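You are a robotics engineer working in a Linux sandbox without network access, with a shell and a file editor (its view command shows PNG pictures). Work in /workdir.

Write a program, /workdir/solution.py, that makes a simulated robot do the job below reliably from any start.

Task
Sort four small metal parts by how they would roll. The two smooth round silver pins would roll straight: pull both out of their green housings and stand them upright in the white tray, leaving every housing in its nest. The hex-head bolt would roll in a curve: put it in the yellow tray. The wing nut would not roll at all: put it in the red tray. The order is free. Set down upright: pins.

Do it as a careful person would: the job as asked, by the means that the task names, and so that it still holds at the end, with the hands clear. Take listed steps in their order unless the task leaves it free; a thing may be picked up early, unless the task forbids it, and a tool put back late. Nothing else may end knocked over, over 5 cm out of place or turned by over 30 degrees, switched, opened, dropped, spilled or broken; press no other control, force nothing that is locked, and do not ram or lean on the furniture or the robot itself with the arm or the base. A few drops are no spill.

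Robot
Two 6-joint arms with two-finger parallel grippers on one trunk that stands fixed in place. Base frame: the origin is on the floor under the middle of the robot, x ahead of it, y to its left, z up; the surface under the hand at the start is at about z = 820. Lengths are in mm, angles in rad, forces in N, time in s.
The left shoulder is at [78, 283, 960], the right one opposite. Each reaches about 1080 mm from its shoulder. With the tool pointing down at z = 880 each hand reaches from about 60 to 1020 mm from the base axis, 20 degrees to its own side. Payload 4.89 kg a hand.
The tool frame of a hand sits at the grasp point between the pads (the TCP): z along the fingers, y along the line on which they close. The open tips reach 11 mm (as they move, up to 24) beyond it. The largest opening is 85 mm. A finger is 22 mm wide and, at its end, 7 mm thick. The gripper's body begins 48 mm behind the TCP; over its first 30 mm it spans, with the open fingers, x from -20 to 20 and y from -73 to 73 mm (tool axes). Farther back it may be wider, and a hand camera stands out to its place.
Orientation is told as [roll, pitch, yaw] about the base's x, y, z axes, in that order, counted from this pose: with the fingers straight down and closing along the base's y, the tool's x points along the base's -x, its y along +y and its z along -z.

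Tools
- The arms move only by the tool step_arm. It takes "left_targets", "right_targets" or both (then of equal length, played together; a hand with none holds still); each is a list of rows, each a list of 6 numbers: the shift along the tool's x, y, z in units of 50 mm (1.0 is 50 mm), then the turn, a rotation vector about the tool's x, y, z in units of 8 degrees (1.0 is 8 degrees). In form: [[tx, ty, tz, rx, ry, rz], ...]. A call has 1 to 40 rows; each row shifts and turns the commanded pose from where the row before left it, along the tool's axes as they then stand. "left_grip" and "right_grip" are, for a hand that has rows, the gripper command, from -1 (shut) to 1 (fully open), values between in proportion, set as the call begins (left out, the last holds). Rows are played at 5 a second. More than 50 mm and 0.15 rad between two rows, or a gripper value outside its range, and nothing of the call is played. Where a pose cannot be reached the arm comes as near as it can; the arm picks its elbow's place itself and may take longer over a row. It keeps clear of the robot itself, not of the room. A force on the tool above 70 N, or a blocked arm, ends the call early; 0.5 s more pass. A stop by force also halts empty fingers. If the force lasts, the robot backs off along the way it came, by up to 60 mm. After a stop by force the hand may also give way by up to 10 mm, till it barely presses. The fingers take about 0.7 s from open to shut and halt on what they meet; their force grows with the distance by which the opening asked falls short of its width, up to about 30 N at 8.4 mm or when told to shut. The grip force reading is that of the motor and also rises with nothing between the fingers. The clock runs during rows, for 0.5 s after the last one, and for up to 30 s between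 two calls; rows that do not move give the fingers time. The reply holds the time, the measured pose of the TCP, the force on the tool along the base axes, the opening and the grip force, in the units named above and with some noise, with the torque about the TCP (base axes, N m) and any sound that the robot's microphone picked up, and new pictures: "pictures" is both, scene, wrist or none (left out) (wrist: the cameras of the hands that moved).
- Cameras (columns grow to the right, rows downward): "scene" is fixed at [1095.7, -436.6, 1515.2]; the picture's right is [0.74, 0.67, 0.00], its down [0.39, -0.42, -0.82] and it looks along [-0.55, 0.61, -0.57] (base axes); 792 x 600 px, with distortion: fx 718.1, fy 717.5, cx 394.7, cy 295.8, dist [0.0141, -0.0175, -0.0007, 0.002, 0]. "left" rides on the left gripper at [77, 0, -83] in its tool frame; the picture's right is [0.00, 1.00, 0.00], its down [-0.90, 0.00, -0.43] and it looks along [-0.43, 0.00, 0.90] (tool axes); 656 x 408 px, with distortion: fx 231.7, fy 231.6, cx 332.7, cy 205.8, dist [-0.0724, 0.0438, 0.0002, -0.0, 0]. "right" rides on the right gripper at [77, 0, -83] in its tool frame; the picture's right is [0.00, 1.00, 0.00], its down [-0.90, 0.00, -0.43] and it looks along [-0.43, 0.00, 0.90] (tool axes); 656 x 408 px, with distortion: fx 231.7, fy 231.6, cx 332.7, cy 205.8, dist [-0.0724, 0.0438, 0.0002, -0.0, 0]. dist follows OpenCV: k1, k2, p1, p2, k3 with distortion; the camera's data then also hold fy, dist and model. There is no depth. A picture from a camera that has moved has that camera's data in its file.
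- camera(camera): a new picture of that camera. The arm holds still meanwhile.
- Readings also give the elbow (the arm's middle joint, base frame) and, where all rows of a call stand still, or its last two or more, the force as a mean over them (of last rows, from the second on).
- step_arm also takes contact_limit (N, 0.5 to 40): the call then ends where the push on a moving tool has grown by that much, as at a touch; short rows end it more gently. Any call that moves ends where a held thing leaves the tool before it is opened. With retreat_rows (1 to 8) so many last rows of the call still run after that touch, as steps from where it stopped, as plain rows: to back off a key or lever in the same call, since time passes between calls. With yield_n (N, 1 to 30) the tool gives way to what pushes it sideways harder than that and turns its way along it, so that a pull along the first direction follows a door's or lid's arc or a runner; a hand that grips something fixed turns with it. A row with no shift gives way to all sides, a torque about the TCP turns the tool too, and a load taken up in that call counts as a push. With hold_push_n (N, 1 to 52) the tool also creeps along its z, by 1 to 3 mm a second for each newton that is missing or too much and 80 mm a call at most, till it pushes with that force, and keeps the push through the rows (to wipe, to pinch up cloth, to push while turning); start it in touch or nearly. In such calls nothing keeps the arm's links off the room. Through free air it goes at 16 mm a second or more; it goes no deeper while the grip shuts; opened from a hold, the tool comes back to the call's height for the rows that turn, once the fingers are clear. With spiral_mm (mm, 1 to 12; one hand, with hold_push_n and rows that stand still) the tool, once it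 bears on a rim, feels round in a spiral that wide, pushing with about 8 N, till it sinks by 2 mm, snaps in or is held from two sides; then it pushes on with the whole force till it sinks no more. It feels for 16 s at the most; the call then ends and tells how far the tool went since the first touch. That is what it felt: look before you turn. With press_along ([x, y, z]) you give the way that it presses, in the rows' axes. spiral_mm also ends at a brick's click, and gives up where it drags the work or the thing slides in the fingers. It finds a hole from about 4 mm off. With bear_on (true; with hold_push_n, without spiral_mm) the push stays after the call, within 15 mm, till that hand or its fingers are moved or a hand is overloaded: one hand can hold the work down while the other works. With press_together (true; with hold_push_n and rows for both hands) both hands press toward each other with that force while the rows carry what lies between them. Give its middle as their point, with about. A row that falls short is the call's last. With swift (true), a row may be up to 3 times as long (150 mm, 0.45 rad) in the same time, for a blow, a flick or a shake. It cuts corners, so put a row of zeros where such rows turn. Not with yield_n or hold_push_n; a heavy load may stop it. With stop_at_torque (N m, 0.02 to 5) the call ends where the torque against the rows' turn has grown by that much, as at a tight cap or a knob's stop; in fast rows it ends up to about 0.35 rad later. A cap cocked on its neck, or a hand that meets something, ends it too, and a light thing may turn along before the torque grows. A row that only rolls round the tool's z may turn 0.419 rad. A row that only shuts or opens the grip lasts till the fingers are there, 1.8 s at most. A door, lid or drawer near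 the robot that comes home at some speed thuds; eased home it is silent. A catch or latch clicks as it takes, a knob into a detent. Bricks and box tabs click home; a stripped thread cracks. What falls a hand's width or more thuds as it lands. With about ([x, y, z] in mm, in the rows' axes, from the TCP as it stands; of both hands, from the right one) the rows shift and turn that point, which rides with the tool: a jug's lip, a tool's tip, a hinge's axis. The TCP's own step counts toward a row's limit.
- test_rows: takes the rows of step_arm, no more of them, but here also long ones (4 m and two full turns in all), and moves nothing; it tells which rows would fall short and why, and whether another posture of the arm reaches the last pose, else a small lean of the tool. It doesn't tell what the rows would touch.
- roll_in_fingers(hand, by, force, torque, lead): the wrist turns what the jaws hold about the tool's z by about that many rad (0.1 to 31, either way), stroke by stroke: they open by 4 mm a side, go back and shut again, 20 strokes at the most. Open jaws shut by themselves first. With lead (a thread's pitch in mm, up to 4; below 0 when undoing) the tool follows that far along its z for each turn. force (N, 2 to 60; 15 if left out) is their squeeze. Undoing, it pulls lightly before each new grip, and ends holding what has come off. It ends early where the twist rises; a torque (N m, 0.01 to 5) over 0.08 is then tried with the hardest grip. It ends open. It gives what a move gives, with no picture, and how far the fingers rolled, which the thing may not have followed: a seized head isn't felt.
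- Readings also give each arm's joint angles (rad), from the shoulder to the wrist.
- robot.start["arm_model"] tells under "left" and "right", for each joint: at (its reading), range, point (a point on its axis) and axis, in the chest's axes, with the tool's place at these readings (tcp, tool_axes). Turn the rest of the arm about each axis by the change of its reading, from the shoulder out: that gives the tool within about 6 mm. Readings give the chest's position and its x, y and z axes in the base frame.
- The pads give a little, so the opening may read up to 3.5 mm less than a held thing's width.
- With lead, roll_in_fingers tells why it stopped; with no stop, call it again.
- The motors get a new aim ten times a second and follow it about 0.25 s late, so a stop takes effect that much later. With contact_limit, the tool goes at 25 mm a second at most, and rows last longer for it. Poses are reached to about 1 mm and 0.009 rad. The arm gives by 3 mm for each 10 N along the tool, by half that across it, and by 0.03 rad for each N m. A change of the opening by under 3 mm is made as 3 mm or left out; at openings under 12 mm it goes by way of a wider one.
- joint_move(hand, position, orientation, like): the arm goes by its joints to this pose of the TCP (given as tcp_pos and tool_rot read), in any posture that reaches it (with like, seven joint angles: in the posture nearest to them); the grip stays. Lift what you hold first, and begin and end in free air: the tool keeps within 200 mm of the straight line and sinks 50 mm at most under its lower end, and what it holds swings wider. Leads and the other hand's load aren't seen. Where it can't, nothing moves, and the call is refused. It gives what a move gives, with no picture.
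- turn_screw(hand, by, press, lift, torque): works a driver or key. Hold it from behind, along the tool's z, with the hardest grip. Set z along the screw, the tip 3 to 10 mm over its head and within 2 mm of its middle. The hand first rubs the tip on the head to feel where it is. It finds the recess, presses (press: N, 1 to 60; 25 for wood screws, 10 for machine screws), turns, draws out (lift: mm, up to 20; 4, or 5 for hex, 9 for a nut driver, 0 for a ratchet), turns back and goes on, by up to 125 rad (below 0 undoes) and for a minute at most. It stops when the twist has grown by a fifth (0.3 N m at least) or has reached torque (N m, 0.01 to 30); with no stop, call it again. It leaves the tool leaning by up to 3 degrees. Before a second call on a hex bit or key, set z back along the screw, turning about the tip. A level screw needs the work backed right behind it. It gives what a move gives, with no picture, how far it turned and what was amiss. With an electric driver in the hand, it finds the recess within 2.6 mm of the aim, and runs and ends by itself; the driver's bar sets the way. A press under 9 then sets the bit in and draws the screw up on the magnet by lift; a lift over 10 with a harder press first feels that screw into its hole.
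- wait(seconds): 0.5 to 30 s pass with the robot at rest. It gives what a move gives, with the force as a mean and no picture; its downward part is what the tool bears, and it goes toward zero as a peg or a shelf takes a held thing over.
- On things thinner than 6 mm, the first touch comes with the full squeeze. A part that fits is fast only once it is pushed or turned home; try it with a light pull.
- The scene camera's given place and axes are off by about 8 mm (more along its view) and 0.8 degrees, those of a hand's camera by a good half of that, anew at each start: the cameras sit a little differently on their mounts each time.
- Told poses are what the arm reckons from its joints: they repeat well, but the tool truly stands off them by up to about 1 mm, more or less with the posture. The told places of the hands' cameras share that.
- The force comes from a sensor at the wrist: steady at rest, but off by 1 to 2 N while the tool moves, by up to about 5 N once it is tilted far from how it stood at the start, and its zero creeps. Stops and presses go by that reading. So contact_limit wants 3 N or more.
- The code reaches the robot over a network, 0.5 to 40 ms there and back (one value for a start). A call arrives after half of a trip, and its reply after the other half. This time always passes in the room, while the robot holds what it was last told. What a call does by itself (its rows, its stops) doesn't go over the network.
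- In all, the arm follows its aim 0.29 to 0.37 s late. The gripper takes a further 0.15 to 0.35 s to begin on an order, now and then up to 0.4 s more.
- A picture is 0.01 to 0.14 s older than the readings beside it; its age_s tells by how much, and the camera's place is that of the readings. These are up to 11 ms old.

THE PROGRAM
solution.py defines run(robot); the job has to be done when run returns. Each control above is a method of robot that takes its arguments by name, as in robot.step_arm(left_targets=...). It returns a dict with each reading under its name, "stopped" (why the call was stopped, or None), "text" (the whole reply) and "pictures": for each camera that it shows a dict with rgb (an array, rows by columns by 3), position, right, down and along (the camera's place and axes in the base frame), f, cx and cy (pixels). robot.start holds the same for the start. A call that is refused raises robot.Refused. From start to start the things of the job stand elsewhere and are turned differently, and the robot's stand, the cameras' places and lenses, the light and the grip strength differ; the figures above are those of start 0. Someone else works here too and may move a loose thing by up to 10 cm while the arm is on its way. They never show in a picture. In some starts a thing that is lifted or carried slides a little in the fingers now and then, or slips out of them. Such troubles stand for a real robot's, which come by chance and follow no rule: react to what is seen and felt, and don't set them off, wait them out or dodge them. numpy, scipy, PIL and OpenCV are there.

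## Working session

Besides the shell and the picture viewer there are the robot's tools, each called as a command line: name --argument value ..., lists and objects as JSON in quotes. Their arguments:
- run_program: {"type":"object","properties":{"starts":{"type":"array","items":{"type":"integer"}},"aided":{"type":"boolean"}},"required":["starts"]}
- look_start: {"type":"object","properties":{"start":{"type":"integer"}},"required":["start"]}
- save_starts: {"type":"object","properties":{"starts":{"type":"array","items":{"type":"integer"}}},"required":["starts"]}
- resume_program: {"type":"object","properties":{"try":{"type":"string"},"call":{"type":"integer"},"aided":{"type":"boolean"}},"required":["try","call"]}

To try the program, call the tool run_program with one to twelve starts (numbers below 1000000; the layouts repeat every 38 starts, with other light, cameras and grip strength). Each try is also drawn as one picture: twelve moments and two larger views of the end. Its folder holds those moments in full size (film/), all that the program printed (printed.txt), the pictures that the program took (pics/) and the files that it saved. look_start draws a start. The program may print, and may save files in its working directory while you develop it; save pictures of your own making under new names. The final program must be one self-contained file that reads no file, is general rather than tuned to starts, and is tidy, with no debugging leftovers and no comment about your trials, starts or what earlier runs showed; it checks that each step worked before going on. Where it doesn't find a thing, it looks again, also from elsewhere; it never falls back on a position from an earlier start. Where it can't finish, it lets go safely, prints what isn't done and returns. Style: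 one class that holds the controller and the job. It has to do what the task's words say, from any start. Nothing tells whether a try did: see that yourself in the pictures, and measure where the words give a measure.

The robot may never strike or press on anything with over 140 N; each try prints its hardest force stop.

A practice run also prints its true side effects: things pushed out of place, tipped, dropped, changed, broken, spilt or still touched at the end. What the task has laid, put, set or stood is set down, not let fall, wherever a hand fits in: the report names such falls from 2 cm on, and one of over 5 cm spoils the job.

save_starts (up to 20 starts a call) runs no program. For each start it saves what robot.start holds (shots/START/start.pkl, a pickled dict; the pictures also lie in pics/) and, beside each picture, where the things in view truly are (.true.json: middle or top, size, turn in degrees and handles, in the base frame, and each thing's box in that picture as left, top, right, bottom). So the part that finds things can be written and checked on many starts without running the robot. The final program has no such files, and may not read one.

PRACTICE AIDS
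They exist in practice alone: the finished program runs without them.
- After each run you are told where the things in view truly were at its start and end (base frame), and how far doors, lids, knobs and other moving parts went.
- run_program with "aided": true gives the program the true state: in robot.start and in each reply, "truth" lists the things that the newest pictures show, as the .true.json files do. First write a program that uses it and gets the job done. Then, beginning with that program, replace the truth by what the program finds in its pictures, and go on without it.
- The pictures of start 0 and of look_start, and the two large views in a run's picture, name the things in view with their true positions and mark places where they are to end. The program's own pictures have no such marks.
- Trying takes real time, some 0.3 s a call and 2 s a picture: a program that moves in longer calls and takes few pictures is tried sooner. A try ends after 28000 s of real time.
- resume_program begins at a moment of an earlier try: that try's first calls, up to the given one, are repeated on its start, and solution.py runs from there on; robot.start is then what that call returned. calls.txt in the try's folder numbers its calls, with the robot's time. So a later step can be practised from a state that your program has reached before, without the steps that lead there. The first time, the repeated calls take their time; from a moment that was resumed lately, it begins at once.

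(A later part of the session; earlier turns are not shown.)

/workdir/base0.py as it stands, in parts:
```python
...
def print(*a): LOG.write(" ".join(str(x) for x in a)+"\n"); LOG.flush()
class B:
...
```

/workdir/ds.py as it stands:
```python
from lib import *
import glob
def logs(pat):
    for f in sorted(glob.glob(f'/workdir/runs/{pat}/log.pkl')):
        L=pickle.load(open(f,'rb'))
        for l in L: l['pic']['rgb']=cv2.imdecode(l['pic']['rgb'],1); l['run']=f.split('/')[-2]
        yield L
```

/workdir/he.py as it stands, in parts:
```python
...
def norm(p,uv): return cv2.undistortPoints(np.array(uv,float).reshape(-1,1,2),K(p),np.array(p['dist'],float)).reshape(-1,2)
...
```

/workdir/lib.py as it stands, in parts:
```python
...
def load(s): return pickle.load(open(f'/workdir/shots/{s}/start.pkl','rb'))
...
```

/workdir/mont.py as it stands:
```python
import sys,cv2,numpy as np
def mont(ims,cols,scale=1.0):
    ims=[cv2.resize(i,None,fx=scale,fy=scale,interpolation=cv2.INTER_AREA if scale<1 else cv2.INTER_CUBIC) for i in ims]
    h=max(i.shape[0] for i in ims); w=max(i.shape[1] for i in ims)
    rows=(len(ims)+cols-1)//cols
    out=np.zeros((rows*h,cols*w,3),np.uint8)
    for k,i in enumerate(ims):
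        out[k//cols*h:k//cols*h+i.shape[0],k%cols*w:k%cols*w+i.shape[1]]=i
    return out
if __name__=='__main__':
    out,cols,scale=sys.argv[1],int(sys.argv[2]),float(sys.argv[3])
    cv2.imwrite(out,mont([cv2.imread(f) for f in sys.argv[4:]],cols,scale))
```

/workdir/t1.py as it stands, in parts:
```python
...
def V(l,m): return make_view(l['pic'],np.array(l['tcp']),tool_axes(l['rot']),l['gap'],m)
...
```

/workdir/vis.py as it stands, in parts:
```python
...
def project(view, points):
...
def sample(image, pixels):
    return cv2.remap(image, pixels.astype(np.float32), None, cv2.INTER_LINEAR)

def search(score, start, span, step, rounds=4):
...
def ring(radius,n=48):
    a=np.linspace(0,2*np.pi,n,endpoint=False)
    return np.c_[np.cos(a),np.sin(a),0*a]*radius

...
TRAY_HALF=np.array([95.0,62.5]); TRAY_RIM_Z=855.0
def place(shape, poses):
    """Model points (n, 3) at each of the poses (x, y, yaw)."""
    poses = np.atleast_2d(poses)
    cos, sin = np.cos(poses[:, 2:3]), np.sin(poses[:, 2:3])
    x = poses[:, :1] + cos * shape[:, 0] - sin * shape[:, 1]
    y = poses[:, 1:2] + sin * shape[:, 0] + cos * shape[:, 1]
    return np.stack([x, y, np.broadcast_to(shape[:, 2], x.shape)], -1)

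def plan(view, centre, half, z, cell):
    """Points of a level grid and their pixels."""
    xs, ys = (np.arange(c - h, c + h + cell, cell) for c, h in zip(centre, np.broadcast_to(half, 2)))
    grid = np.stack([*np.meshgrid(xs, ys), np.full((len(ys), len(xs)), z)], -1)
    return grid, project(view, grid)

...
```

View /workdir/v/m1.png

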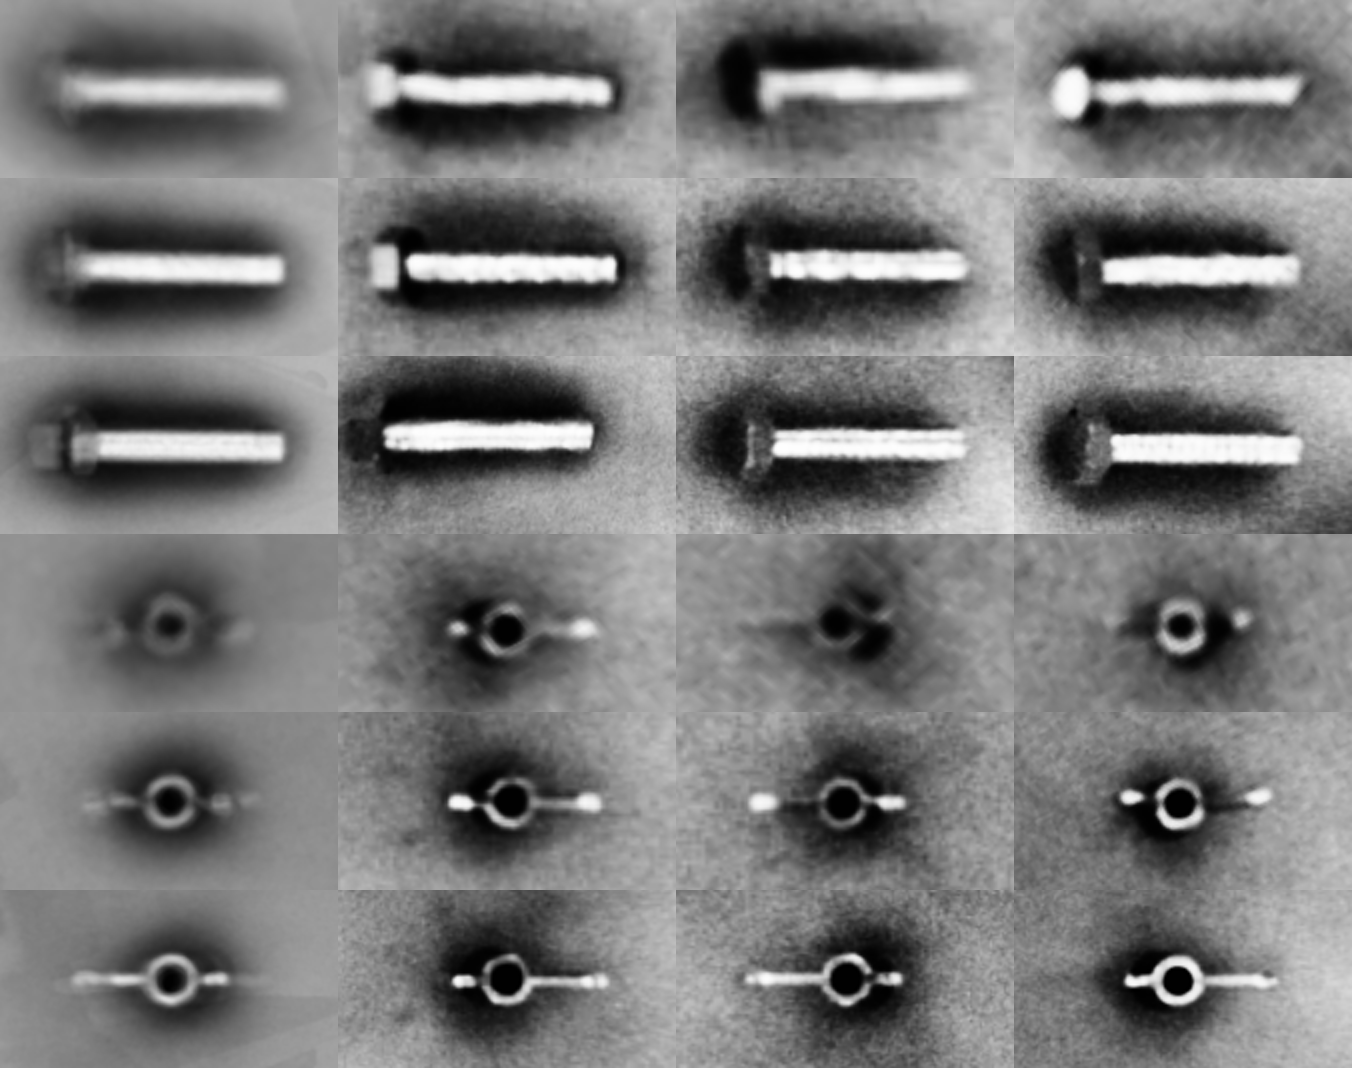

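```bash
cd /workdir && cat > vis2.py <<'E'
from vis import *
def disc(radius):
    return cv2.getStructuringElement(cv2.MORPH_ELLIPSE,(2*radius+1,)*2)
def find_islands(view,centre,half,dbg=None):
    light=cv2.GaussianBlur(np.log(view.rgb.max(2)+20),(0,0),0.9)
    slope=np.hypot(cv2.Sobel(light,cv2.CV_32F,1,0),cv2.Sobel(light,cv2.CV_32F,0,1))/8
    grid,px=plan(view,centre,half,829,1.0)
    slope,light,seen=sample(slope,px),sample(light,px),sample(view.clear,px)>0.99
    if not seen.any(): return []
    limit=max(0.03,4*np.percentile(slope[seen],30))
    rough=cv2.morphologyEx(((slope>limit)|~seen).astype(np.uint8),cv2.MORPH_CLOSE,disc(1))
    _,areas,stats,_=cv2.connectedComponentsWithStats(1-rough,connectivity=4)
    grey=np.array([0]+[0]*(len(stats)-1))
    table=areas==1+stats[1:,4].argmax()
    _,specks,stats,_=cv2.connectedComponentsWithStats(rough)
    small=(stats[:,2:4].max(1)<80)&(stats[:,4]>8); small[0]=False
    count,groups=cv2.connectedComponents(cv2.dilate(small[specks].astype(np.uint8),disc(4)))
    out=[]
    for k in range(1,count):
        zone=groups==k; body=zone&small[specks]
        rim=cv2.dilate(zone.astype(np.uint8),disc(2)).astype(bool)&~zone
        if body.sum()<60 or table[rim].mean()<0.6: continue
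        xy=grid[body][:,:2]; mid=xy.mean(0)
        axis=np.linalg.eigh(np.cov(xy.T))[1][:,1]; frame=np.array([axis,[-axis[1],axis[0]]])
        local=(xy-mid)@frame.T
        size=np.ptp(local,axis=0)
        out.append(dict(xy=mid,yaw=np.arctan2(axis[1],axis[0]),length=size[0],width=size[1],area=body.sum(),rim=table[rim].mean(),hi=np.percentile(light[body],90)-np.median(light[rim]),md=np.median(light[body])-np.median(light[rim]),limit=limit))
    if dbg is not None: dbg.append(np.dstack([rough*255,table*120,small[specks]*255]).astype(np.uint8))
    return out
E
cat > t6.py <<'E'
from t1 import *
from vis2 import *
import collections
A=pickle.load(open('cache.pkl','rb')); S=collections.defaultdict(list); t0=time.time(); n=0; dbg=[]
F=lambda x:[x[k] for k in('length','width','area','rim','hi','md','limit')]
for L in A:
    for l in L:
        tag=l['tag']
        if tag not in('surveyA','calib','bolt0','bolt1','wing nut0','wing nut1'): continue
        v=V(l,l['M']); d=[]
        f=find_islands(v,*(([450,50],[250,480]) if tag in('surveyA','calib') else (l['tcp'][:2],140)),d); n+=1
        T=[t for t in l['truth'] if t['name'] in('bolt','wing nut') and t['centre'][2]>800]
        for x in f:
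            if all(np.linalg.norm(x['xy']-t['centre'][:2])>15 for t in T): print('FALSE',l['run'],tag,x['xy'],np.array(F(x)))
        for t in T:
            name=t['name']; c=np.array(t['centre'])
            if tag not in('surveyA','calib',name+'0',name+'1'): continue
            if sample(v.clear,project(v,(ring(25)+c)[None])).min()<1 and tag[-1]!='1': continue
            good=[x for x in f if np.linalg.norm(x['xy']-c[:2])<15]
            if not good: print('MISS',l['run'],tag,name,c); dbg+=d; continue
            x=good[0]; a=np.radians(t['yaw']); e=x['xy']-c[:2]
            S[name,tag].append([e@[np.cos(a),np.sin(a)],e@[-np.sin(a),np.cos(a)],(np.degrees(x['yaw']-a)+90)%180-90]+F(x))
for k,v in sorted(S.items()): v=np.array(v); print(k,len(v),'\n  min',v.min(0),'\n  max',v.max(0))
print((time.time()-t0)/n)
if dbg: cv2.imwrite('v/m1.png',mont([cv2.resize(d,(281,281)) for d in dbg[:18]],6))
E
python t6.py | cut -c1-150
```

```text
FALSE 004_start16 surveyA [ 487.3  -265.05] [ 90.59  26.85 879.     1.     0.09   0.01   0.03]
FALSE 004_start16 surveyA [488.56  94.53] [ 36.56  17.99 253.     0.82   0.1    0.01   0.03]
FALSE 004_start16 surveyA [427.3  118.49] [ 62.43  14.1  187.     0.99   0.02  -0.06   0.03]
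FALSE 004_start16 surveyA [430.36 202.45] [ 59.77   9.47 223.     0.92   0.    -0.05   0.03]
FALSE 004_start16 surveyA [508.13 408.78] [34.11  3.51 85.    1.    0.04  0.01  0.03]
FALSE 004_start16 surveyA [383.11 485.28] [ 83.79  12.85 356.     1.     0.04  -0.05   0.03]
FALSE 004_start16 wing nut1 [436.41  57.87] [ 28.32  13.47 205.     1.    -5.04  -5.04   0.03]
FALSE 004_start18 surveyA [ 233.68 -228.32] [ 16.12  10.48 140.     1.    -0.04  -0.12   0.03]
FALSE 004_start18 surveyA [529.97  71.2 ] [ 89.02   9.92 431.     1.     0.02  -0.04   0.03]
FALSE 004_start18 surveyA [243.11 252.58] [ 9.58  8.41 76.    1.   -0.02 -0.07  0.03]
FALSE 004_start18 surveyA [550.93 407.49] [ 39.     3.08 105.     1.     0.01  -0.01   0.03]
FALSE 004_start18 surveyA [385.83 499.8 ] [19.92 10.18 76.    1.    0.02 -0.03  0.03]
MISS 004_start18 surveyA bolt [495. 174. 829.]
FALSE 004_start18 bolt1 [609.52 305.93] [ 47.73  17.2  448.     0.97   0.66   0.38   0.03]
MISS 004_start18 bolt1 bolt [439. 167. 829.]
FALSE 004_start2 surveyA [ 505.34 -425.43] [ 14.74  13.28 123.     0.75   0.04  -0.06   0.03]
FALSE 004_start2 surveyA [ 478.05 -307.17] [12.6   5.27 63.    0.93  0.03 -0.01  0.03]
FALSE 004_start2 surveyA [484.49 -32.41] [ 36.8    8.04 181.     0.81   0.04  -0.     0.03]
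FALSE 004_start2 surveyA [481.17 321.61] [ 37.05   5.57 134.     0.95   0.02  -0.01   0.03]
FALSE 004_start2 surveyA [480.58 378.39] [ 37.31   5.88 138.     1.     0.04   0.01   0.03]
FALSE 004_start2 surveyA [500.82 404.64] [31.08  3.13 73.    1.    0.03  0.02  0.03]
FALSE 004_start2 surveyA [375.86 511.01] [ 39.09   9.4  147.     1.     0.04  -0.02   0.03]
FALSE 004_start2 bolt0 [ 528.45 -171.59] [ 64.3   16.19 466.     0.81   0.75   0.14   0.03]
FALSE 004_start2 wing nut0 [ 505.24 -171.71] [ 25.16  16.72 139.     1.     0.1   -0.07   0.03]
FALSE 004_start2 wing nut0 [487.89 -71.95] [107.99  21.66 388.     0.85   0.01  -0.09   0.03]
FALSE 004_start2 wing nut1 [ 507.53 -176.35] [ 24.95  21.67 153.     1.     0.1   -4.29   0.03]
FALSE 004_start4 surveyA [ 482.07 -251.56] [ 51.01   8.19 255.     1.     0.05  -0.     0.03]
FALSE 004_start4 surveyA [384.91 514.43] [ 37.     3.85 130.     1.     0.14   0.06   0.03]
FALSE 004_start6 surveyA [ 474.05 -260.36] [17.42  5.66 73.    1.    0.05  0.01  0.03]
FALSE 004_start6 surveyA [606.28  91.24] [ 46.04   7.42 188.     1.     0.06   0.02   0.03]
FALSE 004_start6 surveyA [506.86 100.09] [25.06 11.47 65.    0.96  0.06  0.03  0.03]
FALSE 004_start6 surveyA [497.42 367.19] [ 54.99   5.07 173.     1.     0.03  -0.     0.03]
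FALSE 004_start6 surveyA [378.9 514.9] [ 37.94   4.28 115.     1.     0.13   0.07   0.03]
FALSE 004_start6 bolt0 [506.4  108.28] [ 29.02   9.67 128.     0.96  -0.03  -0.11   0.03]
FALSE 004_start6 wing nut0 [ 484.89 -168.71] [27.28  6.78 63.    0.94  0.05 -0.04  0.03]
FALSE 004_start6 wing nut1 [299.54  23.25] [ 51.24  26.4  663.     1.    -5.19  -5.19   0.03]
FALSE 004_start8 surveyA [ 509.11 -404.64] [ 65.99  15.49 528.     0.81   0.07  -0.01   0.03]
FALSE 004_start8 surveyA [ 481.67 -370.74] [ 60.26  10.55 309.     0.97   0.07  -0.02   0.03]
FALSE 004_start8 surveyA [ 502.38 -210.78] [ 27.95   7.03 132.     0.86  -0.    -0.05   0.03]
FALSE 004_start8 surveyA [485.06 367.24] [ 80.02  12.13 309.     0.99   0.02  -0.02   0.03]
FALSE 004_start8 surveyA [384.91 512.21] [ 43.97   4.17 145.     1.     0.12   0.06   0.03]
FALSE 004_start8 bolt0 [492.28  36.35] [19.94 11.65 78.    0.7   0.03 -0.06  0.03]
FALSE 004_start8 wing nut0 [490.02 -20.72] [21.02  7.06 65.    0.61  0.05 -0.01  0.03]
FALSE 005_start11 surveyA [ 477.98 -315.26] [22.34  5.08 85.    1.    0.01 -0.02  0.03]
FALSE 005_start11 surveyA [488.79 -29.7 ] [ 25.71   6.05 118.     1.     0.05   0.01   0.03]
FALSE 005_start12 bolt1 [512.2  277.92] [ 25.    17.79 267.     0.92   0.14  -0.15   0.03]
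FALSE 005_start13 calib [208.13 270.02] [ 8.14  7.1  61.    1.   -0.04 -0.07  0.03]
FALSE 005_start13 surveyA [ 481.56 -271.65] [ 43.07   6.15 153.     0.99   0.03  -0.02   0.03]
FALSE 005_start13 surveyA [489.48 -64.72] [ 24.06   6.27 125.     0.95   0.06  -0.     0.03]
FALSE 005_start13 surveyA [490.58  64.36] [ 45.08   5.37 138.     0.87   0.01  -0.03   0.03]
FALSE 005_start13 surveyA [490.3  127.17] [ 49.09   6.51 177.     0.84   0.01  -0.05   0.03]
FALSE 005_start13 surveyA [493.09 453.16] [ 53.13   7.91 217.     0.85   0.02  -0.02   0.03]
FALSE 005_start13 surveyA [493.55 521.52] [14.99  5.19 62.    0.9   0.07  0.03  0.03]
FALSE 005_start13 wing nut0 [490.11  56.6 ] [ 25.16  14.08 152.     0.7    0.11   0.01   0.03]
FALSE 005_start13 bolt1 [490.2  336.74] [ 26.16  10.8  172.     1.    -0.11  -0.21   0.03]
FALSE 005_start14 surveyA [ 594.44 -363.12] [17.81 12.66 88.    0.99  0.   -0.04  0.03]
FALSE 005_start14 surveyA [486.16 -18.36] [ 74.31  15.3  246.     0.9    0.05  -0.04   0.03]
FALSE 005_start14 surveyA [478.6   58.46] [ 43.27  21.12 189.     0.89   0.1   -0.     0.03]
FALSE 005_start14 surveyA [424.87  78.34] [ 33.54  13.1  129.     0.95   0.08   0.04   0.03]
FALSE 005_start14 surveyA [449.13 201.66] [ 67.36  19.58 314.     1.     0.04  -0.03   0.03]
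FALSE 005_start14 surveyA [476.05 519.5 ] [ 23.21   5.43 109.     0.99   0.11   0.04   0.03]
FALSE 005_start14 wing nut0 [333.06 110.98] [ 38.31  18.99 429.     1.     0.16  -0.19   0.03]
FALSE 005_start14 wing nut1 [473.06  25.31] [ 44.     6.1  149.     0.93  -0.07  -0.13   0.03]
FALSE 005_start14 wing nut0 [336.15 104.37] [ 21.06   7.43 121.     1.    -0.09  -0.21   0.03]
FALSE 005_start14 bolt0 [391.2  153.28] [27.1   8.54 74.    0.96  0.14 -0.03  0.03]
FALSE 005_start14 bolt1 [451.07   8.64] [  69.45   37.17 1317.      0.98    0.05   -0.12    0.03]
FALSE 005_start14 bolt1 [409.26 179.92] [ 42.31   8.9  114.     0.81   0.05  -0.07   0.03]
FALSE 005_start17 calib [206.66 249.15] [ 8.52  7.53 61.    1.   -0.03 -0.07  0.03]
FALSE 005_start17 surveyA [486.91 -16.68] [31.02  8.58 79.    0.82  0.01 -0.05  0.03]
FALSE 005_start19 calib [207.5  260.36] [ 9.19  7.34 64.    1.   -0.03 -0.07  0.03]
FALSE 005_start19 surveyA [ 478.33 -384.1 ] [20.22  4.81 72.    1.    0.03 -0.01  0.03]
FALSE 005_start19 surveyA [ 495.39 -162.87] [11.39  8.12 62.    0.77  0.05 -0.03  0.03]
FALSE 005_start19 surveyA [488.11  -3.43] [23.34  4.62 61.    0.97  0.03  0.    0.03]
FALSE 005_start19 surveyA [484.62  52.14] [ 55.97  12.6  161.     0.96   0.06  -0.03   0.03]
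FALSE 005_start19 surveyA [462.38 179.94] [23.04  4.37 68.    0.98  0.02 -0.01  0.03]
FALSE 005_start19 bolt0 [498.02 471.44] [ 42.04  10.84 262.     0.95  -0.06  -0.12   0.03]
FALSE 005_start19 bolt1 [318.82 486.2 ] [ 29.03  15.31 230.     1.    -5.31  -5.31   0.03]
FALSE 005_start21 calib [203.88 260.35] [ 8.38  8.06 60.    1.   -0.02 -0.07  0.03]
FALSE 005_start21 surveyA [ 494.85 -403.36] [25.02  4.55 85.    0.97  0.06  0.02  0.03]
FALSE 005_start21 surveyA [ 483.47 -307.05] [16.25  6.35 92.    0.85  0.04 -0.01  0.03]
FALSE 005_start21 surveyA [493.2  301.05] [ 46.1    7.85 189.     0.96   0.02  -0.04   0.03]
FALSE 005_start21 bolt1 [376.72  59.07] [ 34.31  17.22 310.     1.    -5.15  -5.15   0.03]
FALSE 005_start21 bolt0 [497.19   4.81] [ 49.03  19.56 282.     0.77   0.02  -0.14   0.03]
FALSE 005_start21 bolt0 [486.58  68.97] [ 14.08   9.08 104.     0.63   0.02  -0.06   0.03]
MISS 005_start21 bolt1 bolt [372. 157. 825.]
FALSE 005_start21 bolt0 [488.98  24.02] [ 62.62  12.54 229.     0.64   0.02  -0.08   0.03]
MISS 005_start21 bolt1 bolt [372. 157. 825.]
FALSE 005_start22 calib [363.68 443.43] [43.    2.04 87.    0.96  0.09  0.05  0.03]
FALSE 005_start22 surveyA [ 486.18 -387.46] [ 44.63  13.41 119.     0.94   0.    -0.03   0.03]
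FALSE 005_start22 surveyA [483.33 -22.31] [ 63.9    8.08 209.     0.85   0.01  -0.04   0.03]
FALSE 005_start22 surveyA [484.78 127.24] [ 47.04  10.5  138.     0.8    0.    -0.04   0.03]
FALSE 005_start22 surveyA [471.86 466.74] [35.    2.   85.    1.    0.04  0.01  0.03]
FALSE 005_start22 wing nut0 [ 483.76 -165.03] [19.09  4.92 62.    0.96  0.07  0.    0.03]
FALSE 005_start3 surveyA [481.33  83.93] [ 47.07   5.82 156.     1.     0.03  -0.03   0.03]
FALSE 005_start3 surveyA [497.3  503.08] [14.49  4.74 61.    1.    0.02 -0.03  0.03]
FALSE 005_start3 surveyA [444.14 503.38] [ 39.01   3.14 108.     1.     0.07   0.03   0.03]
FALSE 005_start3 surveyA [223.   521.75] [ 72.66  24.88 925.     1.    -5.4   -5.4    0.03]
FALSE 005_start3 wing nut1 [485.86  61.19] [116.34  13.99 364.     1.    -0.13  -0.22   0.03]
MISS 005_start3 wing nut1 wing nut [436. -36. 830.]
FALSE 005_start3 bolt1 [515.09 293.09] [108.97  47.19 927.     0.99  -0.1   -0.22   0.03]
FALSE 005_start3 bolt1 [546.63 358.63] [15.61  8.12 75.    1.   -4.95 -4.95  0.03]
FALSE 005_start5 surveyA [ 488.56 -409.06] [ 51.85  19.54 179.     0.85   0.03  -0.03   0.03]
FALSE 005_start5 surveyA [ 450.71 -119.57] [41.05  3.99 83.    0.88 -0.   -0.04  0.03]
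FALSE 005_start5 surveyA [486.38  17.53] [ 46.03   4.91 160.     0.84  -0.02  -0.05   0.03]
FALSE 005_start5 surveyA [486.67 115.43] [ 49.01   5.67 187.     0.93  -0.    -0.04   0.03]
FALSE 005_start5 surveyA [486.78 173.28] [ 36.     6.03 159.     0.8    0.01  -0.05   0.03]
FALSE 005_start5 surveyA [473.55 514.39] [30.55  4.22 67.    1.    0.06  0.02  0.03]
FALSE 005_start5 wing nut1 [ 459.99 -121.61] [  76.29   40.92 1406.      1.      0.05   -0.22    0.03]
FALSE 005_start5 bolt0 [510.93 228.71] [ 35.11  32.27 615.     0.92  -0.02  -0.16   0.03]
FALSE 005_start5 bolt1 [250.02  79.38] [ 44.36  22.08 487.     1.    -5.23  -5.23   0.03]
FALSE 005_start7 surveyA [486.7   41.45] [33.96 11.11 94.    0.75  0.08 -0.05  0.03]
FALSE 005_start7 surveyA [486.03 138.11] [27.65  5.82 88.    0.93  0.02 -0.03  0.03]
FALSE 005_start7 surveyA [478.61 518.61] [24.91  4.48 95.    1.    0.09  0.04  0.03]
FALSE 005_start7 bolt1 [376.28  98.11] [ 40.87  20.17 419.     1.    -5.1   -5.1    0.03]
FALSE 005_start7 bolt1 [ 329.91 -104.14] [ 43.    21.23 461.     1.    -5.11  -5.11   0.03]
FALSE 005_start7 bolt1 [ 329.96 -103.5 ] [ 43.99  21.53 481.     1.    -5.24  -5.24   0.03]
FALSE 005_start9 surveyA [ 493.56 -267.39] [25.01  5.06 79.    0.83  0.04  0.    0.03]
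FALSE 005_start9 surveyA [489.59   1.73] [ 80.05   4.51 243.     0.94  -0.01  -0.04   0.03]
FALSE 005_start9 surveyA [489.68 115.56] [ 42.23   7.62 172.     0.82   0.03  -0.01   0.03]
FALSE 005_start9 surveyA [490.39 163.7 ] [ 27.     6.2  125.     0.92   0.06   0.     0.03]
FALSE 005_start9 surveyA [479.59 520.8 ] [22.07  3.88 69.    1.    0.09  0.04  0.03]
FALSE 005_start9 wing nut1 [273.34  94.  ] [ 39.9   20.84 421.     1.    -5.18  -5.18   0.03]
MISS 005_start9 wing nut1 wing nut [465. -38. 830.]
FALSE 005_start9 wing nut1 [333.24  90.95] [ 41.92  22.21 471.     1.    -5.25  -5.25   0.03]
MISS 005_start9 wing nut1 wing nut [465. -38. 830.]
('bolt', 'bolt0') 22 
  min [ -4.74  -3.8   -7.26  59.11  20.54 699.     0.93   0.22  -0.12   0.03] 
  max [   1.29    4.7     6.65   69.01   30.24 1084.      1.      0.45    0.18    0.03]
('bolt', 'bolt1') 20 
  min [ -8.6   -3.32  -3.59  54.08  13.53 461.     0.95   0.2   -0.16   0.03] 
  max [  2.39   1.07   1.86  71.46  25.63 960.     1.     0.46   0.26   0.03]
('bolt', 'calib') 4 
  min [  -5.34   -3.62   -4.36   60.29   27.92 1051.      0.98    0.12   -0.11    0.03] 
  max [  -1.31    5.4     2.89   69.24   31.21 1412.      1.      0.3    -0.05    0.03]
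('bolt', 'surveyA') 16 
  min [-11.28  -6.96  -5.01  61.47  27.03 994.     0.96   0.09  -0.11   0.03] 
  max [   2.44    9.86    6.43   76.31   38.78 1916.      1.      0.23    0.01    0.03]
('wing nut', 'calib') 3 
  min [  0.35  -2.81  -8.83  40.85  21.04 529.     1.     0.03  -0.16   0.03] 
  max [  0.66   0.38   6.85  42.43  24.74 596.     1.     0.06  -0.09   0.03]
('wing nut', 'surveyA') 16 
  min [ -3.71  -3.18  -6.65  28.49  19.7  333.     1.    -0.04  -0.13   0.03] 
  max [  3.69   4.01  24.64  43.56  23.62 611.     1.     0.1   -0.05   0.03]
('wing nut', 'wing nut0') 19 
  min [ -2.31  -1.72  -6.05  38.19  17.01 352.     0.99   0.05  -0.16   0.03] 
  max [  2.15   2.74   4.45  42.01  20.85 492.     1.     0.15  -0.03   0.03]
('wing nut', 'wing nut1') 18 
  min [ -1.45  -0.44  -0.96  38.62  15.71 325.     1.     0.1   -0.07   0.03] 
  max [  1.9    0.82   4.31  42.96  17.16 390.     1.     0.24   0.02   0.03]
0.0648393450664873
```

```bash
cd /workdir && cat > vis2.py <<'E'
from vis import *
def row(a,b): return np.linspace(a,b,8)
def mirrored(groups):
    """each (bright, dark) group mirrored in x and y"""
    return [np.array(g)*[sx,sy,1] for g in groups for sx in(-1,1) for sy in(-1,1)]
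def arc(radius,z):
    a=np.linspace(0.1,np.pi/2-0.1,8)
    return np.c_[radius*np.cos(a),radius*np.sin(a),np.full(8,z)]
def Shape(groups,**kw): return SimpleNamespace(pairs=np.array(mirrored(groups)).swapaxes(0,1).reshape(2,-1,3),**kw)
BOLT=Shape([(row([1,2,829],[11,2,829]),row([1,7.5,827],[11,7.5,827])),
            (row([12,2,829],[22,2,829]),row([12,7.5,827],[22,7.5,827])),
            (row([34,7.5,827],[46,7.5,827]),row([34,2,829],[46,2,829]))],cell=1.5,contrast=0.15,turn=10)
NUT=Shape([(arc(4.8,830),arc(1.5,829)),(arc(4.8,830),arc(8.0,828)),
           (row([8,0,832],[18,0,838]),row([8,3.5,832],[18,3.5,838]))],cell=1.0,contrast=0.15,turn=30)
def find_shape(view,shade,shape,centre,half,keep=12):
    cell=shape.cell; reach=int(np.linalg.norm(shape.pairs[...,:2],axis=-1).max()/cell)+2
    grid,pixels=plan(view,centre,half,shape.pairs[0,0,2],cell)
    flat,seen=sample(shade,pixels),sample(view.clear,pixels)
    detail=np.tanh((flat-cv2.GaussianBlur(flat,(0,0),3))/shape.contrast*2)*cv2.erode(seen,np.ones((5,5)))
    guesses=[]
    for yaw in np.radians(np.arange(-90,90,shape.turn)):
        pattern=np.zeros((2*reach+1,)*2,np.float32)
        for points,sign in zip(shape.pairs,(1,-1)):
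            cols,rows=np.round(place(points,[0,0,yaw])[0,:,:2]/cell).astype(int).T+reach
            np.add.at(pattern,(rows,cols),sign)
        match=cv2.filter2D(detail,-1,pattern,borderType=cv2.BORDER_CONSTANT)
        for _ in range(4):
            _,value,_,(c,r)=cv2.minMaxLoc(match)
            guesses.append((value,*grid[r,c,:2],yaw)); cv2.circle(match,(c,r),12,0.0,-1)
    count=shape.pairs.shape[1]//8
    weights=np.linspace(3,1,count)/(2*count)
    def score(poses):
        a,b=(project(view,place(p,poses)) for p in shape.pairs)
        step=np.tanh((sample(shade,a)-sample(shade,b))/shape.contrast)*sample(view.clear,a)*sample(view.clear,b)
        return np.sort(step.reshape(-1,count,8).mean(2),axis=1)@weights
    fits=[]; tried=[]
    for _,*guess in sorted(guesses,reverse=True):
        if len(tried)<keep and all(np.hypot(*np.subtract(guess,t)[:2])>6*cell for t in tried):
            tried.append(guess); turn=np.radians(shape.turn)
            pose,value=search(score,guess,[3*cell,3*cell,turn],[cell,cell,turn/4],3)
            fits.append((value,pose))
    return sorted(fits,key=lambda f:-f[0])
def light(view): return cv2.GaussianBlur(np.log(view.rgb.mean(2)+10),(0,0),0.6)
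E
cat > t6.py <<'E'
from t1 import *
from vis2 import *
import collections
A=pickle.load(open('cache.pkl','rb')); S=collections.defaultdict(list); t0=time.time(); n=0; B=[]
for L in A:
    for l in L:
        tag=l['tag']
        for name,shape in(('bolt',BOLT),('wing nut',NUT)):
            if tag in('surveyA','calib',name+'0',name+'1',name+'done'):
                T=[t for t in l['truth'] if t['name']==name]
                if not T or T[0]['centre'][2]<800: continue
                t=T[0]; v=V(l,l['M']); c=np.array(t['centre'])
                if sample(v.clear,project(v,(ring(12)+c)[None])).min()<1: continue
                f=find_shape(v,light(v),shape,*(([450,50],[250,480]) if tag in('surveyA','calib') else (l['tcp'][:2],130))); n+=1
                good=[x for x in f if np.linalg.norm(x[1][:2]-c[:2])<15]; bad=[x for x in f if np.linalg.norm(x[1][:2]-c[:2])>35]
                if not good: print('MISS',l['run'],tag,name,c); continue
                s,p=good[0]; a=np.radians(t['yaw']); e=p[:2]-c[:2]
                S[name,tag].append([s,bad[0][0] if bad else 0,s-(bad[0][0] if bad else 0),e@[np.cos(a),np.sin(a)],e@[-np.sin(a),np.cos(a)],(np.degrees(p[2]-a)+90)%180-90])
                if bad and s-bad[0][0]<0.1: B.append((l['run'],tag,name,round(s,2),'bad',round(bad[0][0],2),bad[0][1][:2].round()))
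for b in B[:12]: print(*b)
for k,v in sorted(S.items()): v=np.array(v); print(k,len(v),v.min(0),v.max(0))
print((time.time()-t0)/n,len(B))
E
python t6.py | cut -c1-150
```

```text
MISS 005_start12 surveyA bolt [379. 237. 829.]
MISS 005_start17 surveyA bolt [341. 220. 829.]
MISS 005_start5 surveyA bolt [377. 175. 829.]
004_start16 surveyA bolt 0.58 bad 0.52 [687. -67.]
004_start16 boltdone bolt 0.58 bad 0.6 [542. 230.]
004_start18 surveyA bolt 0.56 bad 0.48 [586. -13.]
004_start18 bolt0 bolt 0.6 bad 0.57 [591. 258.]
004_start18 bolt1 bolt 0.56 bad 0.59 [598. 259.]
004_start18 boltdone bolt 0.58 bad 0.61 [621. 262.]
004_start18 wing nut0 wing nut 0.62 bad 0.53 [553. -90.]
004_start2 surveyA bolt 0.56 bad 0.72 [667. -31.]
004_start2 surveyA wing nut 0.29 bad 0.3 [204.  54.]
004_start2 bolt0 bolt 0.62 bad 0.55 [500. -85.]
004_start2 bolt1 bolt 0.66 bad 0.65 [503. -92.]
004_start2 boltdone bolt 0.61 bad 0.64 [571. 263.]
('bolt', 'bolt0') 22 [ 0.58 -0.05 -0.01 -5.55 -0.85 -6.38] [0.64 0.58 0.64 6.87 2.05 4.38]
('bolt', 'bolt1') 21 [ 0.56  0.15 -0.04 -3.33 -1.83 -5.75] [0.7  0.65 0.47 5.8  0.94 3.12]
('bolt', 'boltdone') 16 [ 0.56  0.44 -0.05 -6.65 -0.76 -3.  ] [0.66 0.64 0.22 9.   1.86 4.12]
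('bolt', 'calib') 4 [ 0.56  0.31  0.12 -5.37 -0.41 -2.75] [0.63 0.45 0.28 2.63 2.58 3.62]
('bolt', 'surveyA') 15 [  0.52   0.4   -0.17 -10.34  -2.81  -3.25] [ 0.63  0.72  0.17  8.39  5.28 11.75]
('wing nut', 'calib') 5 [ 0.57  0.15  0.32  0.09 -1.5  -0.5 ] [0.71 0.38 0.49 1.26 1.21 0.88]
('wing nut', 'surveyA') 17 [  0.29   0.3   -0.14  -3.34  -1.02 -48.12] [ 0.72  0.56  0.28  2.99  5.65 87.62]
('wing nut', 'wing nut0') 19 [  0.44   0.13  -0.02  -1.84  -0.82 -43.75] [ 0.88  0.54  0.67  1.9   1.34 74.75]
('wing nut', 'wing nut1') 19 [  0.49   0.05   0.03  -2.17  -0.64 -66.75] [ 0.93  0.47  0.78  1.47  1.74 76.62]
('wing nut', 'wing nutdone') 18 [ 0.9   0.32  0.5  -2.3  -1.45 -2.88] [0.98 0.42 0.64 2.8  1.2  3.75]
0.5761595237180122 50
```

```bash
cd /workdir && cat > t7.py <<'E'
from t1 import *
from vis2 import *
A=pickle.load(open('cache.pkl','rb')); ims=[]
def detail(view):
    lg=np.log(view.rgb.mean(2)+10); a=cv2.GaussianBlur(lg,(0,0),0.8)
    d=np.abs(cv2.Laplacian(a,cv2.CV_32F,ksize=3))/4
    return cv2.GaussianBlur(d,(0,0),1.2)
for k in (0,1,8,9,12,13):
    L=A[k]
    for l in L:
        if l['tag'] in('surveyA','wing nut0','boltdone'):
            v=V(l,l['M']); d=detail(v); q=np.percentile(d[v.clear>0],25); print(round(float(q),4),end=' ')
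            im=np.dstack([np.clip(d/0.03*255,0,255)]*3); im[d>max(0.014,3*q)]=(0,0,255)
            ims.append(im[40:300,130:530].astype(np.uint8))
cv2.imwrite('v/m1.png',mont(ims[:16],4,1.1))
E
python t7.py
```

```text
0.0048 0.0048 0.005 0.0021 0.0025 0.0019 0.0051 0.0044 0.005 0.0059 0.0051 0.0051 0.0053 0.0035 0.0031 0.005 0.005 0.006 
```

View /workdir/v/m1.png

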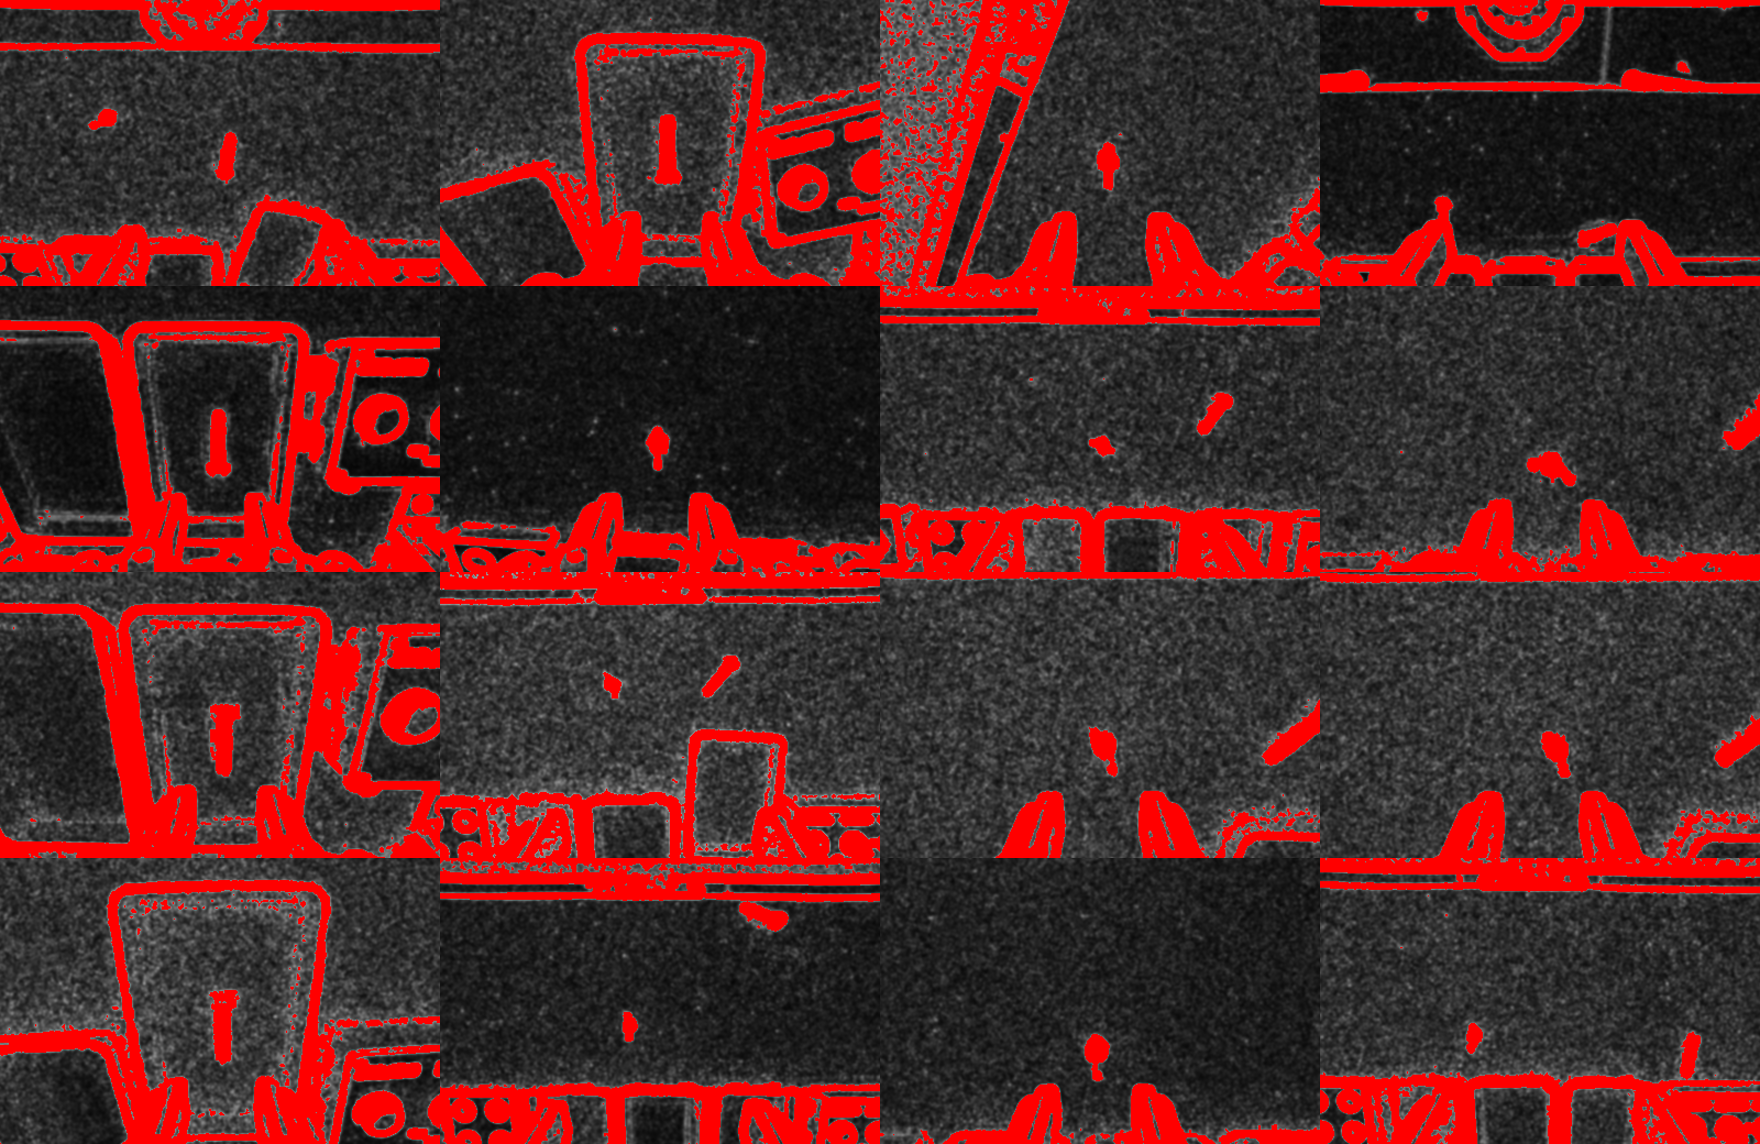

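```bash
cd /workdir && cat > vis2.py <<'E'
from vis import *
def disc(radius):
    return cv2.getStructuringElement(cv2.MORPH_ELLIPSE,(2*radius+1,)*2)
def find_islands(view,centre,half,trays=(),dbg=None):
    light=cv2.GaussianBlur(np.sqrt(view.rgb.mean(2)+20),(0,0),0.8)
    detail=cv2.GaussianBlur(np.abs(cv2.Laplacian(light,cv2.CV_32F,ksize=3)),(0,0),1.2)
    grid,px=plan(view,centre,half,829,1.0)
    detail,light,seen=sample(detail,px),sample(light,px),sample(view.clear,px)>0.99
    if not seen.any(): return []
    base=max(0.03*np.median(light[seen]),2.8*np.percentile(detail[seen],25))
    out=[]
    for limit in (base,1.7*base):
        rough=((detail>limit)|~seen).astype(np.uint8)
        _,areas,stats,_=cv2.connectedComponentsWithStats(1-rough,connectivity=4)
        ground=areas==1+stats[1:,4].argmax()
        for t in trays:
            ground|=(np.abs(place(np.c_[(grid[...,:2]-t[:2]).reshape(-1,2),np.zeros(ground.size)],[0,0,-t[2]])[0,:,:2])<TRAY_HALF).all(1).reshape(ground.shape)&(rough==0)
        _,specks,stats,_=cv2.connectedComponentsWithStats(rough)
        small=(stats[:,2:4].max(1)<80)&(stats[:,4]>12); small[specks[~seen]]=False; small[0]=False
        count,groups=cv2.connectedComponents(cv2.dilate(small[specks].astype(np.uint8),disc(3)))
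        for k in range(1,count):
            zone=groups==k; body=zone&small[specks]
            if body.sum()<150: continue
            rim=cv2.dilate(zone.astype(np.uint8),disc(2)).astype(bool)&~zone
            if ground[rim].mean()<0.6: continue
            xy=grid[body][:,:2]; mid=xy.mean(0)
            if any(np.linalg.norm(mid-o['xy'])<25 for o in out): continue
            axis=np.linalg.eigh(np.cov(xy.T))[1][:,1]; frame=np.array([axis,[-axis[1],axis[0]]])
            local=(xy-mid)@frame.T
            size=np.ptp(local,axis=0)
            out.append(dict(xy=mid,yaw=np.arctan2(axis[1],axis[0]),length=size[0],width=size[1],area=body.sum(),rim=ground[rim].mean(),peak=np.percentile(detail[body],90)/base,md=np.percentile(light[body],25)/np.median(light[rim]),limit=limit/base))
    if dbg is not None: dbg.append(np.dstack([rough*255,ground*120,small[specks]*255]).astype(np.uint8))
    return out
E
cat > t6.py <<'E'
from t1 import *
from vis2 import *
import collections
A=pickle.load(open('cache.pkl','rb')); S=collections.defaultdict(list); t0=time.time(); n=0; dbg=[]; B=[]
F=lambda x:[x[k] for k in('length','width','area','rim','peak','md','limit')]
for L in A:
    for l in L:
        tag=l['tag']
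        if tag not in('surveyA','calib','bolt0','bolt1','wing nut0','wing nut1','boltdone','wing nutdone','lost'): continue
        v=V(l,l['M']); d=[]
        trays=[np.array([*t['centre'][:2],np.radians(t['yaw']+90)]) for t in l['truth'] if 'tray' in t['name'] and 'centre' in t]
        f=find_islands(v,*(([450,50],[250,480]) if tag in('surveyA','calib') else (l['tcp'][:2],140)),trays,d); n+=1
        T=[t for t in l['truth'] if t['name'] in('bolt','wing nut') and t['centre'][2]>800]
        for x in f:
            if all(np.linalg.norm(x['xy']-t['centre'][:2])>15 for t in T): B.append((l['run'][4:],tag,x['xy'].round(),np.array(F(x))))
        for t in T:
            name=t['name']; c=np.array(t['centre'])
            if tag not in('surveyA','calib',name+'0',name+'1',name+'done'): continue
            if sample(v.clear,project(v,(ring(25)+c)[None])).min()<1 and np.linalg.norm(c[:2]-l['tcp'][:2])>10: continue
            good=[x for x in f if np.linalg.norm(x['xy']-c[:2])<15]
            if not good: print('MISS',l['run'],tag,name,c); dbg+=d; continue
            x=good[0]; a=np.radians(t['yaw']); e=x['xy']-c[:2]
            S[name,tag].append([e@[np.cos(a),np.sin(a)],e@[-np.sin(a),np.cos(a)],(np.degrees(x['yaw']-a)+90)%180-90]+F(x))
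np.set_printoptions(precision=1)
for b in B[:25]: print(*b)
for k,v in sorted(S.items()): v=np.array(v); print(k[1],len(v),' '.join('%.1f..%.1f'%z for z in zip(v.min(0),v.max(0))))
print((time.time()-t0)/n,len(B),n)
if dbg: cv2.imwrite('v/m1.png',mont([cv2.resize(d,(281,281)) for d in dbg[:18]],6))
E
python t6.py | cut -c1-150
```

```text
start16 surveyA [ 495. -357.] [ 38.   18.1 293.    1.    1.7   1.    1. ]
start16 surveyA [503. 358.] [ 31.1   6.4 174.    1.    1.3   1.    1. ]
start16 surveyA [308. 449.] [ 33.3   6.9 166.    0.9   1.2   1.    1. ]
start16 surveyA [384. 487.] [ 85.2  13.6 624.    1.    1.7   0.9   1. ]
start16 surveyA [ 513. -410.] [  56.8   52.7 1194.     1.     3.1    0.9    1.7]
start16 surveyA [ 621. -417.] [ 30.2  19.9 428.    0.8   3.3   1.    1.7]
start16 surveyA [ 552. -372.] [ 34.6  14.6 357.    1.    3.8   0.9   1.7]
start16 surveyA [439. 161.] [ 63.5  23.5 909.    1.    4.3   1.    1.7]
start16 surveyA [659. 212.] [ 33.5  17.7 396.    1.    3.1   0.9   1.7]
start16 wing nutdone [ 505. -109.] [ 58.1   5.9 221.    0.8   1.6   0.9   1. ]
start16 wing nutdone [ 616. -219.] [ 52.    5.  188.    0.6   2.2   0.9   1.7]
start18 surveyA [ 542. -241.] [ 35.   10.1 252.    1.    1.3   1.    1. ]
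start18 surveyA [569. 520.] [ 30.1   8.5 204.    1.    2.3   0.9   1.7]
start18 bolt0 [611. 289.] [ 68.9  32.6 875.    1.    8.5   0.8   1.7]
start18 bolt0 [574. 276.] [ 27.4  14.4 208.    1.    5.    0.7   1.7]
start18 bolt1 [606. 308.] [ 48.1  15.  300.    0.8   5.3   1.1   1. ]
start18 bolt1 [604. 279.] [ 77.8  23.3 742.    1.    5.6   0.8   1.7]
start18 boltdone [566. 318.] [ 58.2  56.7 758.    1.   10.7   1.    1.7]
start18 boltdone [615. 328.] [ 43.   19.1 581.    1.    5.8   0.7   1.7]
start2 surveyA [679. 166.] [ 23.3   8.5 170.    0.7   1.3   1.    1. ]
start2 surveyA [377. 512.] [ 39.9  10.5 233.    1.    1.5   0.9   1. ]
start2 surveyA [ 536. -365.] [ 59.   33.7 362.    1.    2.1   1.1   1.7]
start2 surveyA [ 505. -364.] [ 62.4  22.1 805.    1.    3.    0.9   1.7]
start2 surveyA [ 549. -317.] [ 30.3  11.  217.    1.    2.4   0.9   1.7]
start2 surveyA [206. 111.] [ 24.   12.7 155.    0.9   3.3   0.8   1.7]
bolt0 22 -4.9..1.5 -1.1..1.9 -5.2..4.1 60.2..70.2 16.9..24.1 792.0..1046.0 1.0..1.0 3.4..6.3 0.9..1.0 1.0..1.0
bolt1 20 -7.9..2.5 -2.7..1.2 -3.3..1.6 56.8..83.2 13.6..24.7 648.0..1091.0 0.9..1.0 3.2..7.0 0.9..1.0 1.0..1.0
boltdone 16 -6.2..2.6 -1.4..1.6 -3.5..2.4 60.0..68.0 16.0..24.1 802.0..996.0 1.0..1.0 3.1..7.6 0.9..1.0 1.0..1.0
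calib 4 -4.9..-1.5 -0.3..2.2 -0.9..1.2 65.3..69.2 21.2..27.1 1041.0..1250.0 0.9..1.0 4.7..6.5 0.9..0.9 1.0..1.0
surveyA 17 -7.6..4.4 -2.9..5.1 -3.0..7.2 56.2..75.8 20.5..32.7 985.0..1720.0 0.9..1.0 4.4..7.6 0.9..1.0 1.0..1.7
calib 3 0.9..2.2 -2.2..-0.3 -5.4..9.4 41.7..44.2 20.9..28.0 640.0..772.0 1.0..1.0 7.6..8.5 0.9..0.9 1.0..1.0
surveyA 16 -3.0..3.4 -1.8..2.7 -7.8..9.2 30.5..45.9 19.8..28.5 443.0..756.0 1.0..1.0 4.3..8.9 0.9..1.0 1.0..1.0
wing nut0 19 -2.7..2.8 -1.4..1.4 -6.0..3.4 39.6..43.5 18.0..23.5 450.0..602.0 1.0..1.0 5.2..10.1 0.9..1.0 1.0..1.0
wing nut1 19 -4.4..3.2 -0.4..0.9 -2.0..1.7 41.3..44.6 16.4..18.4 405.0..492.0 0.9..1.0 4.5..10.2 0.9..1.0 1.0..1.0
wing nutdone 18 -5.4..5.2 -1.3..1.3 -1.3..1.1 43.1..47.0 19.0..22.0 561.0..678.0 1.0..1.0 5.1..12.7 0.9..1.0 1.0..1.0
0.12203374540949442 203 166
```

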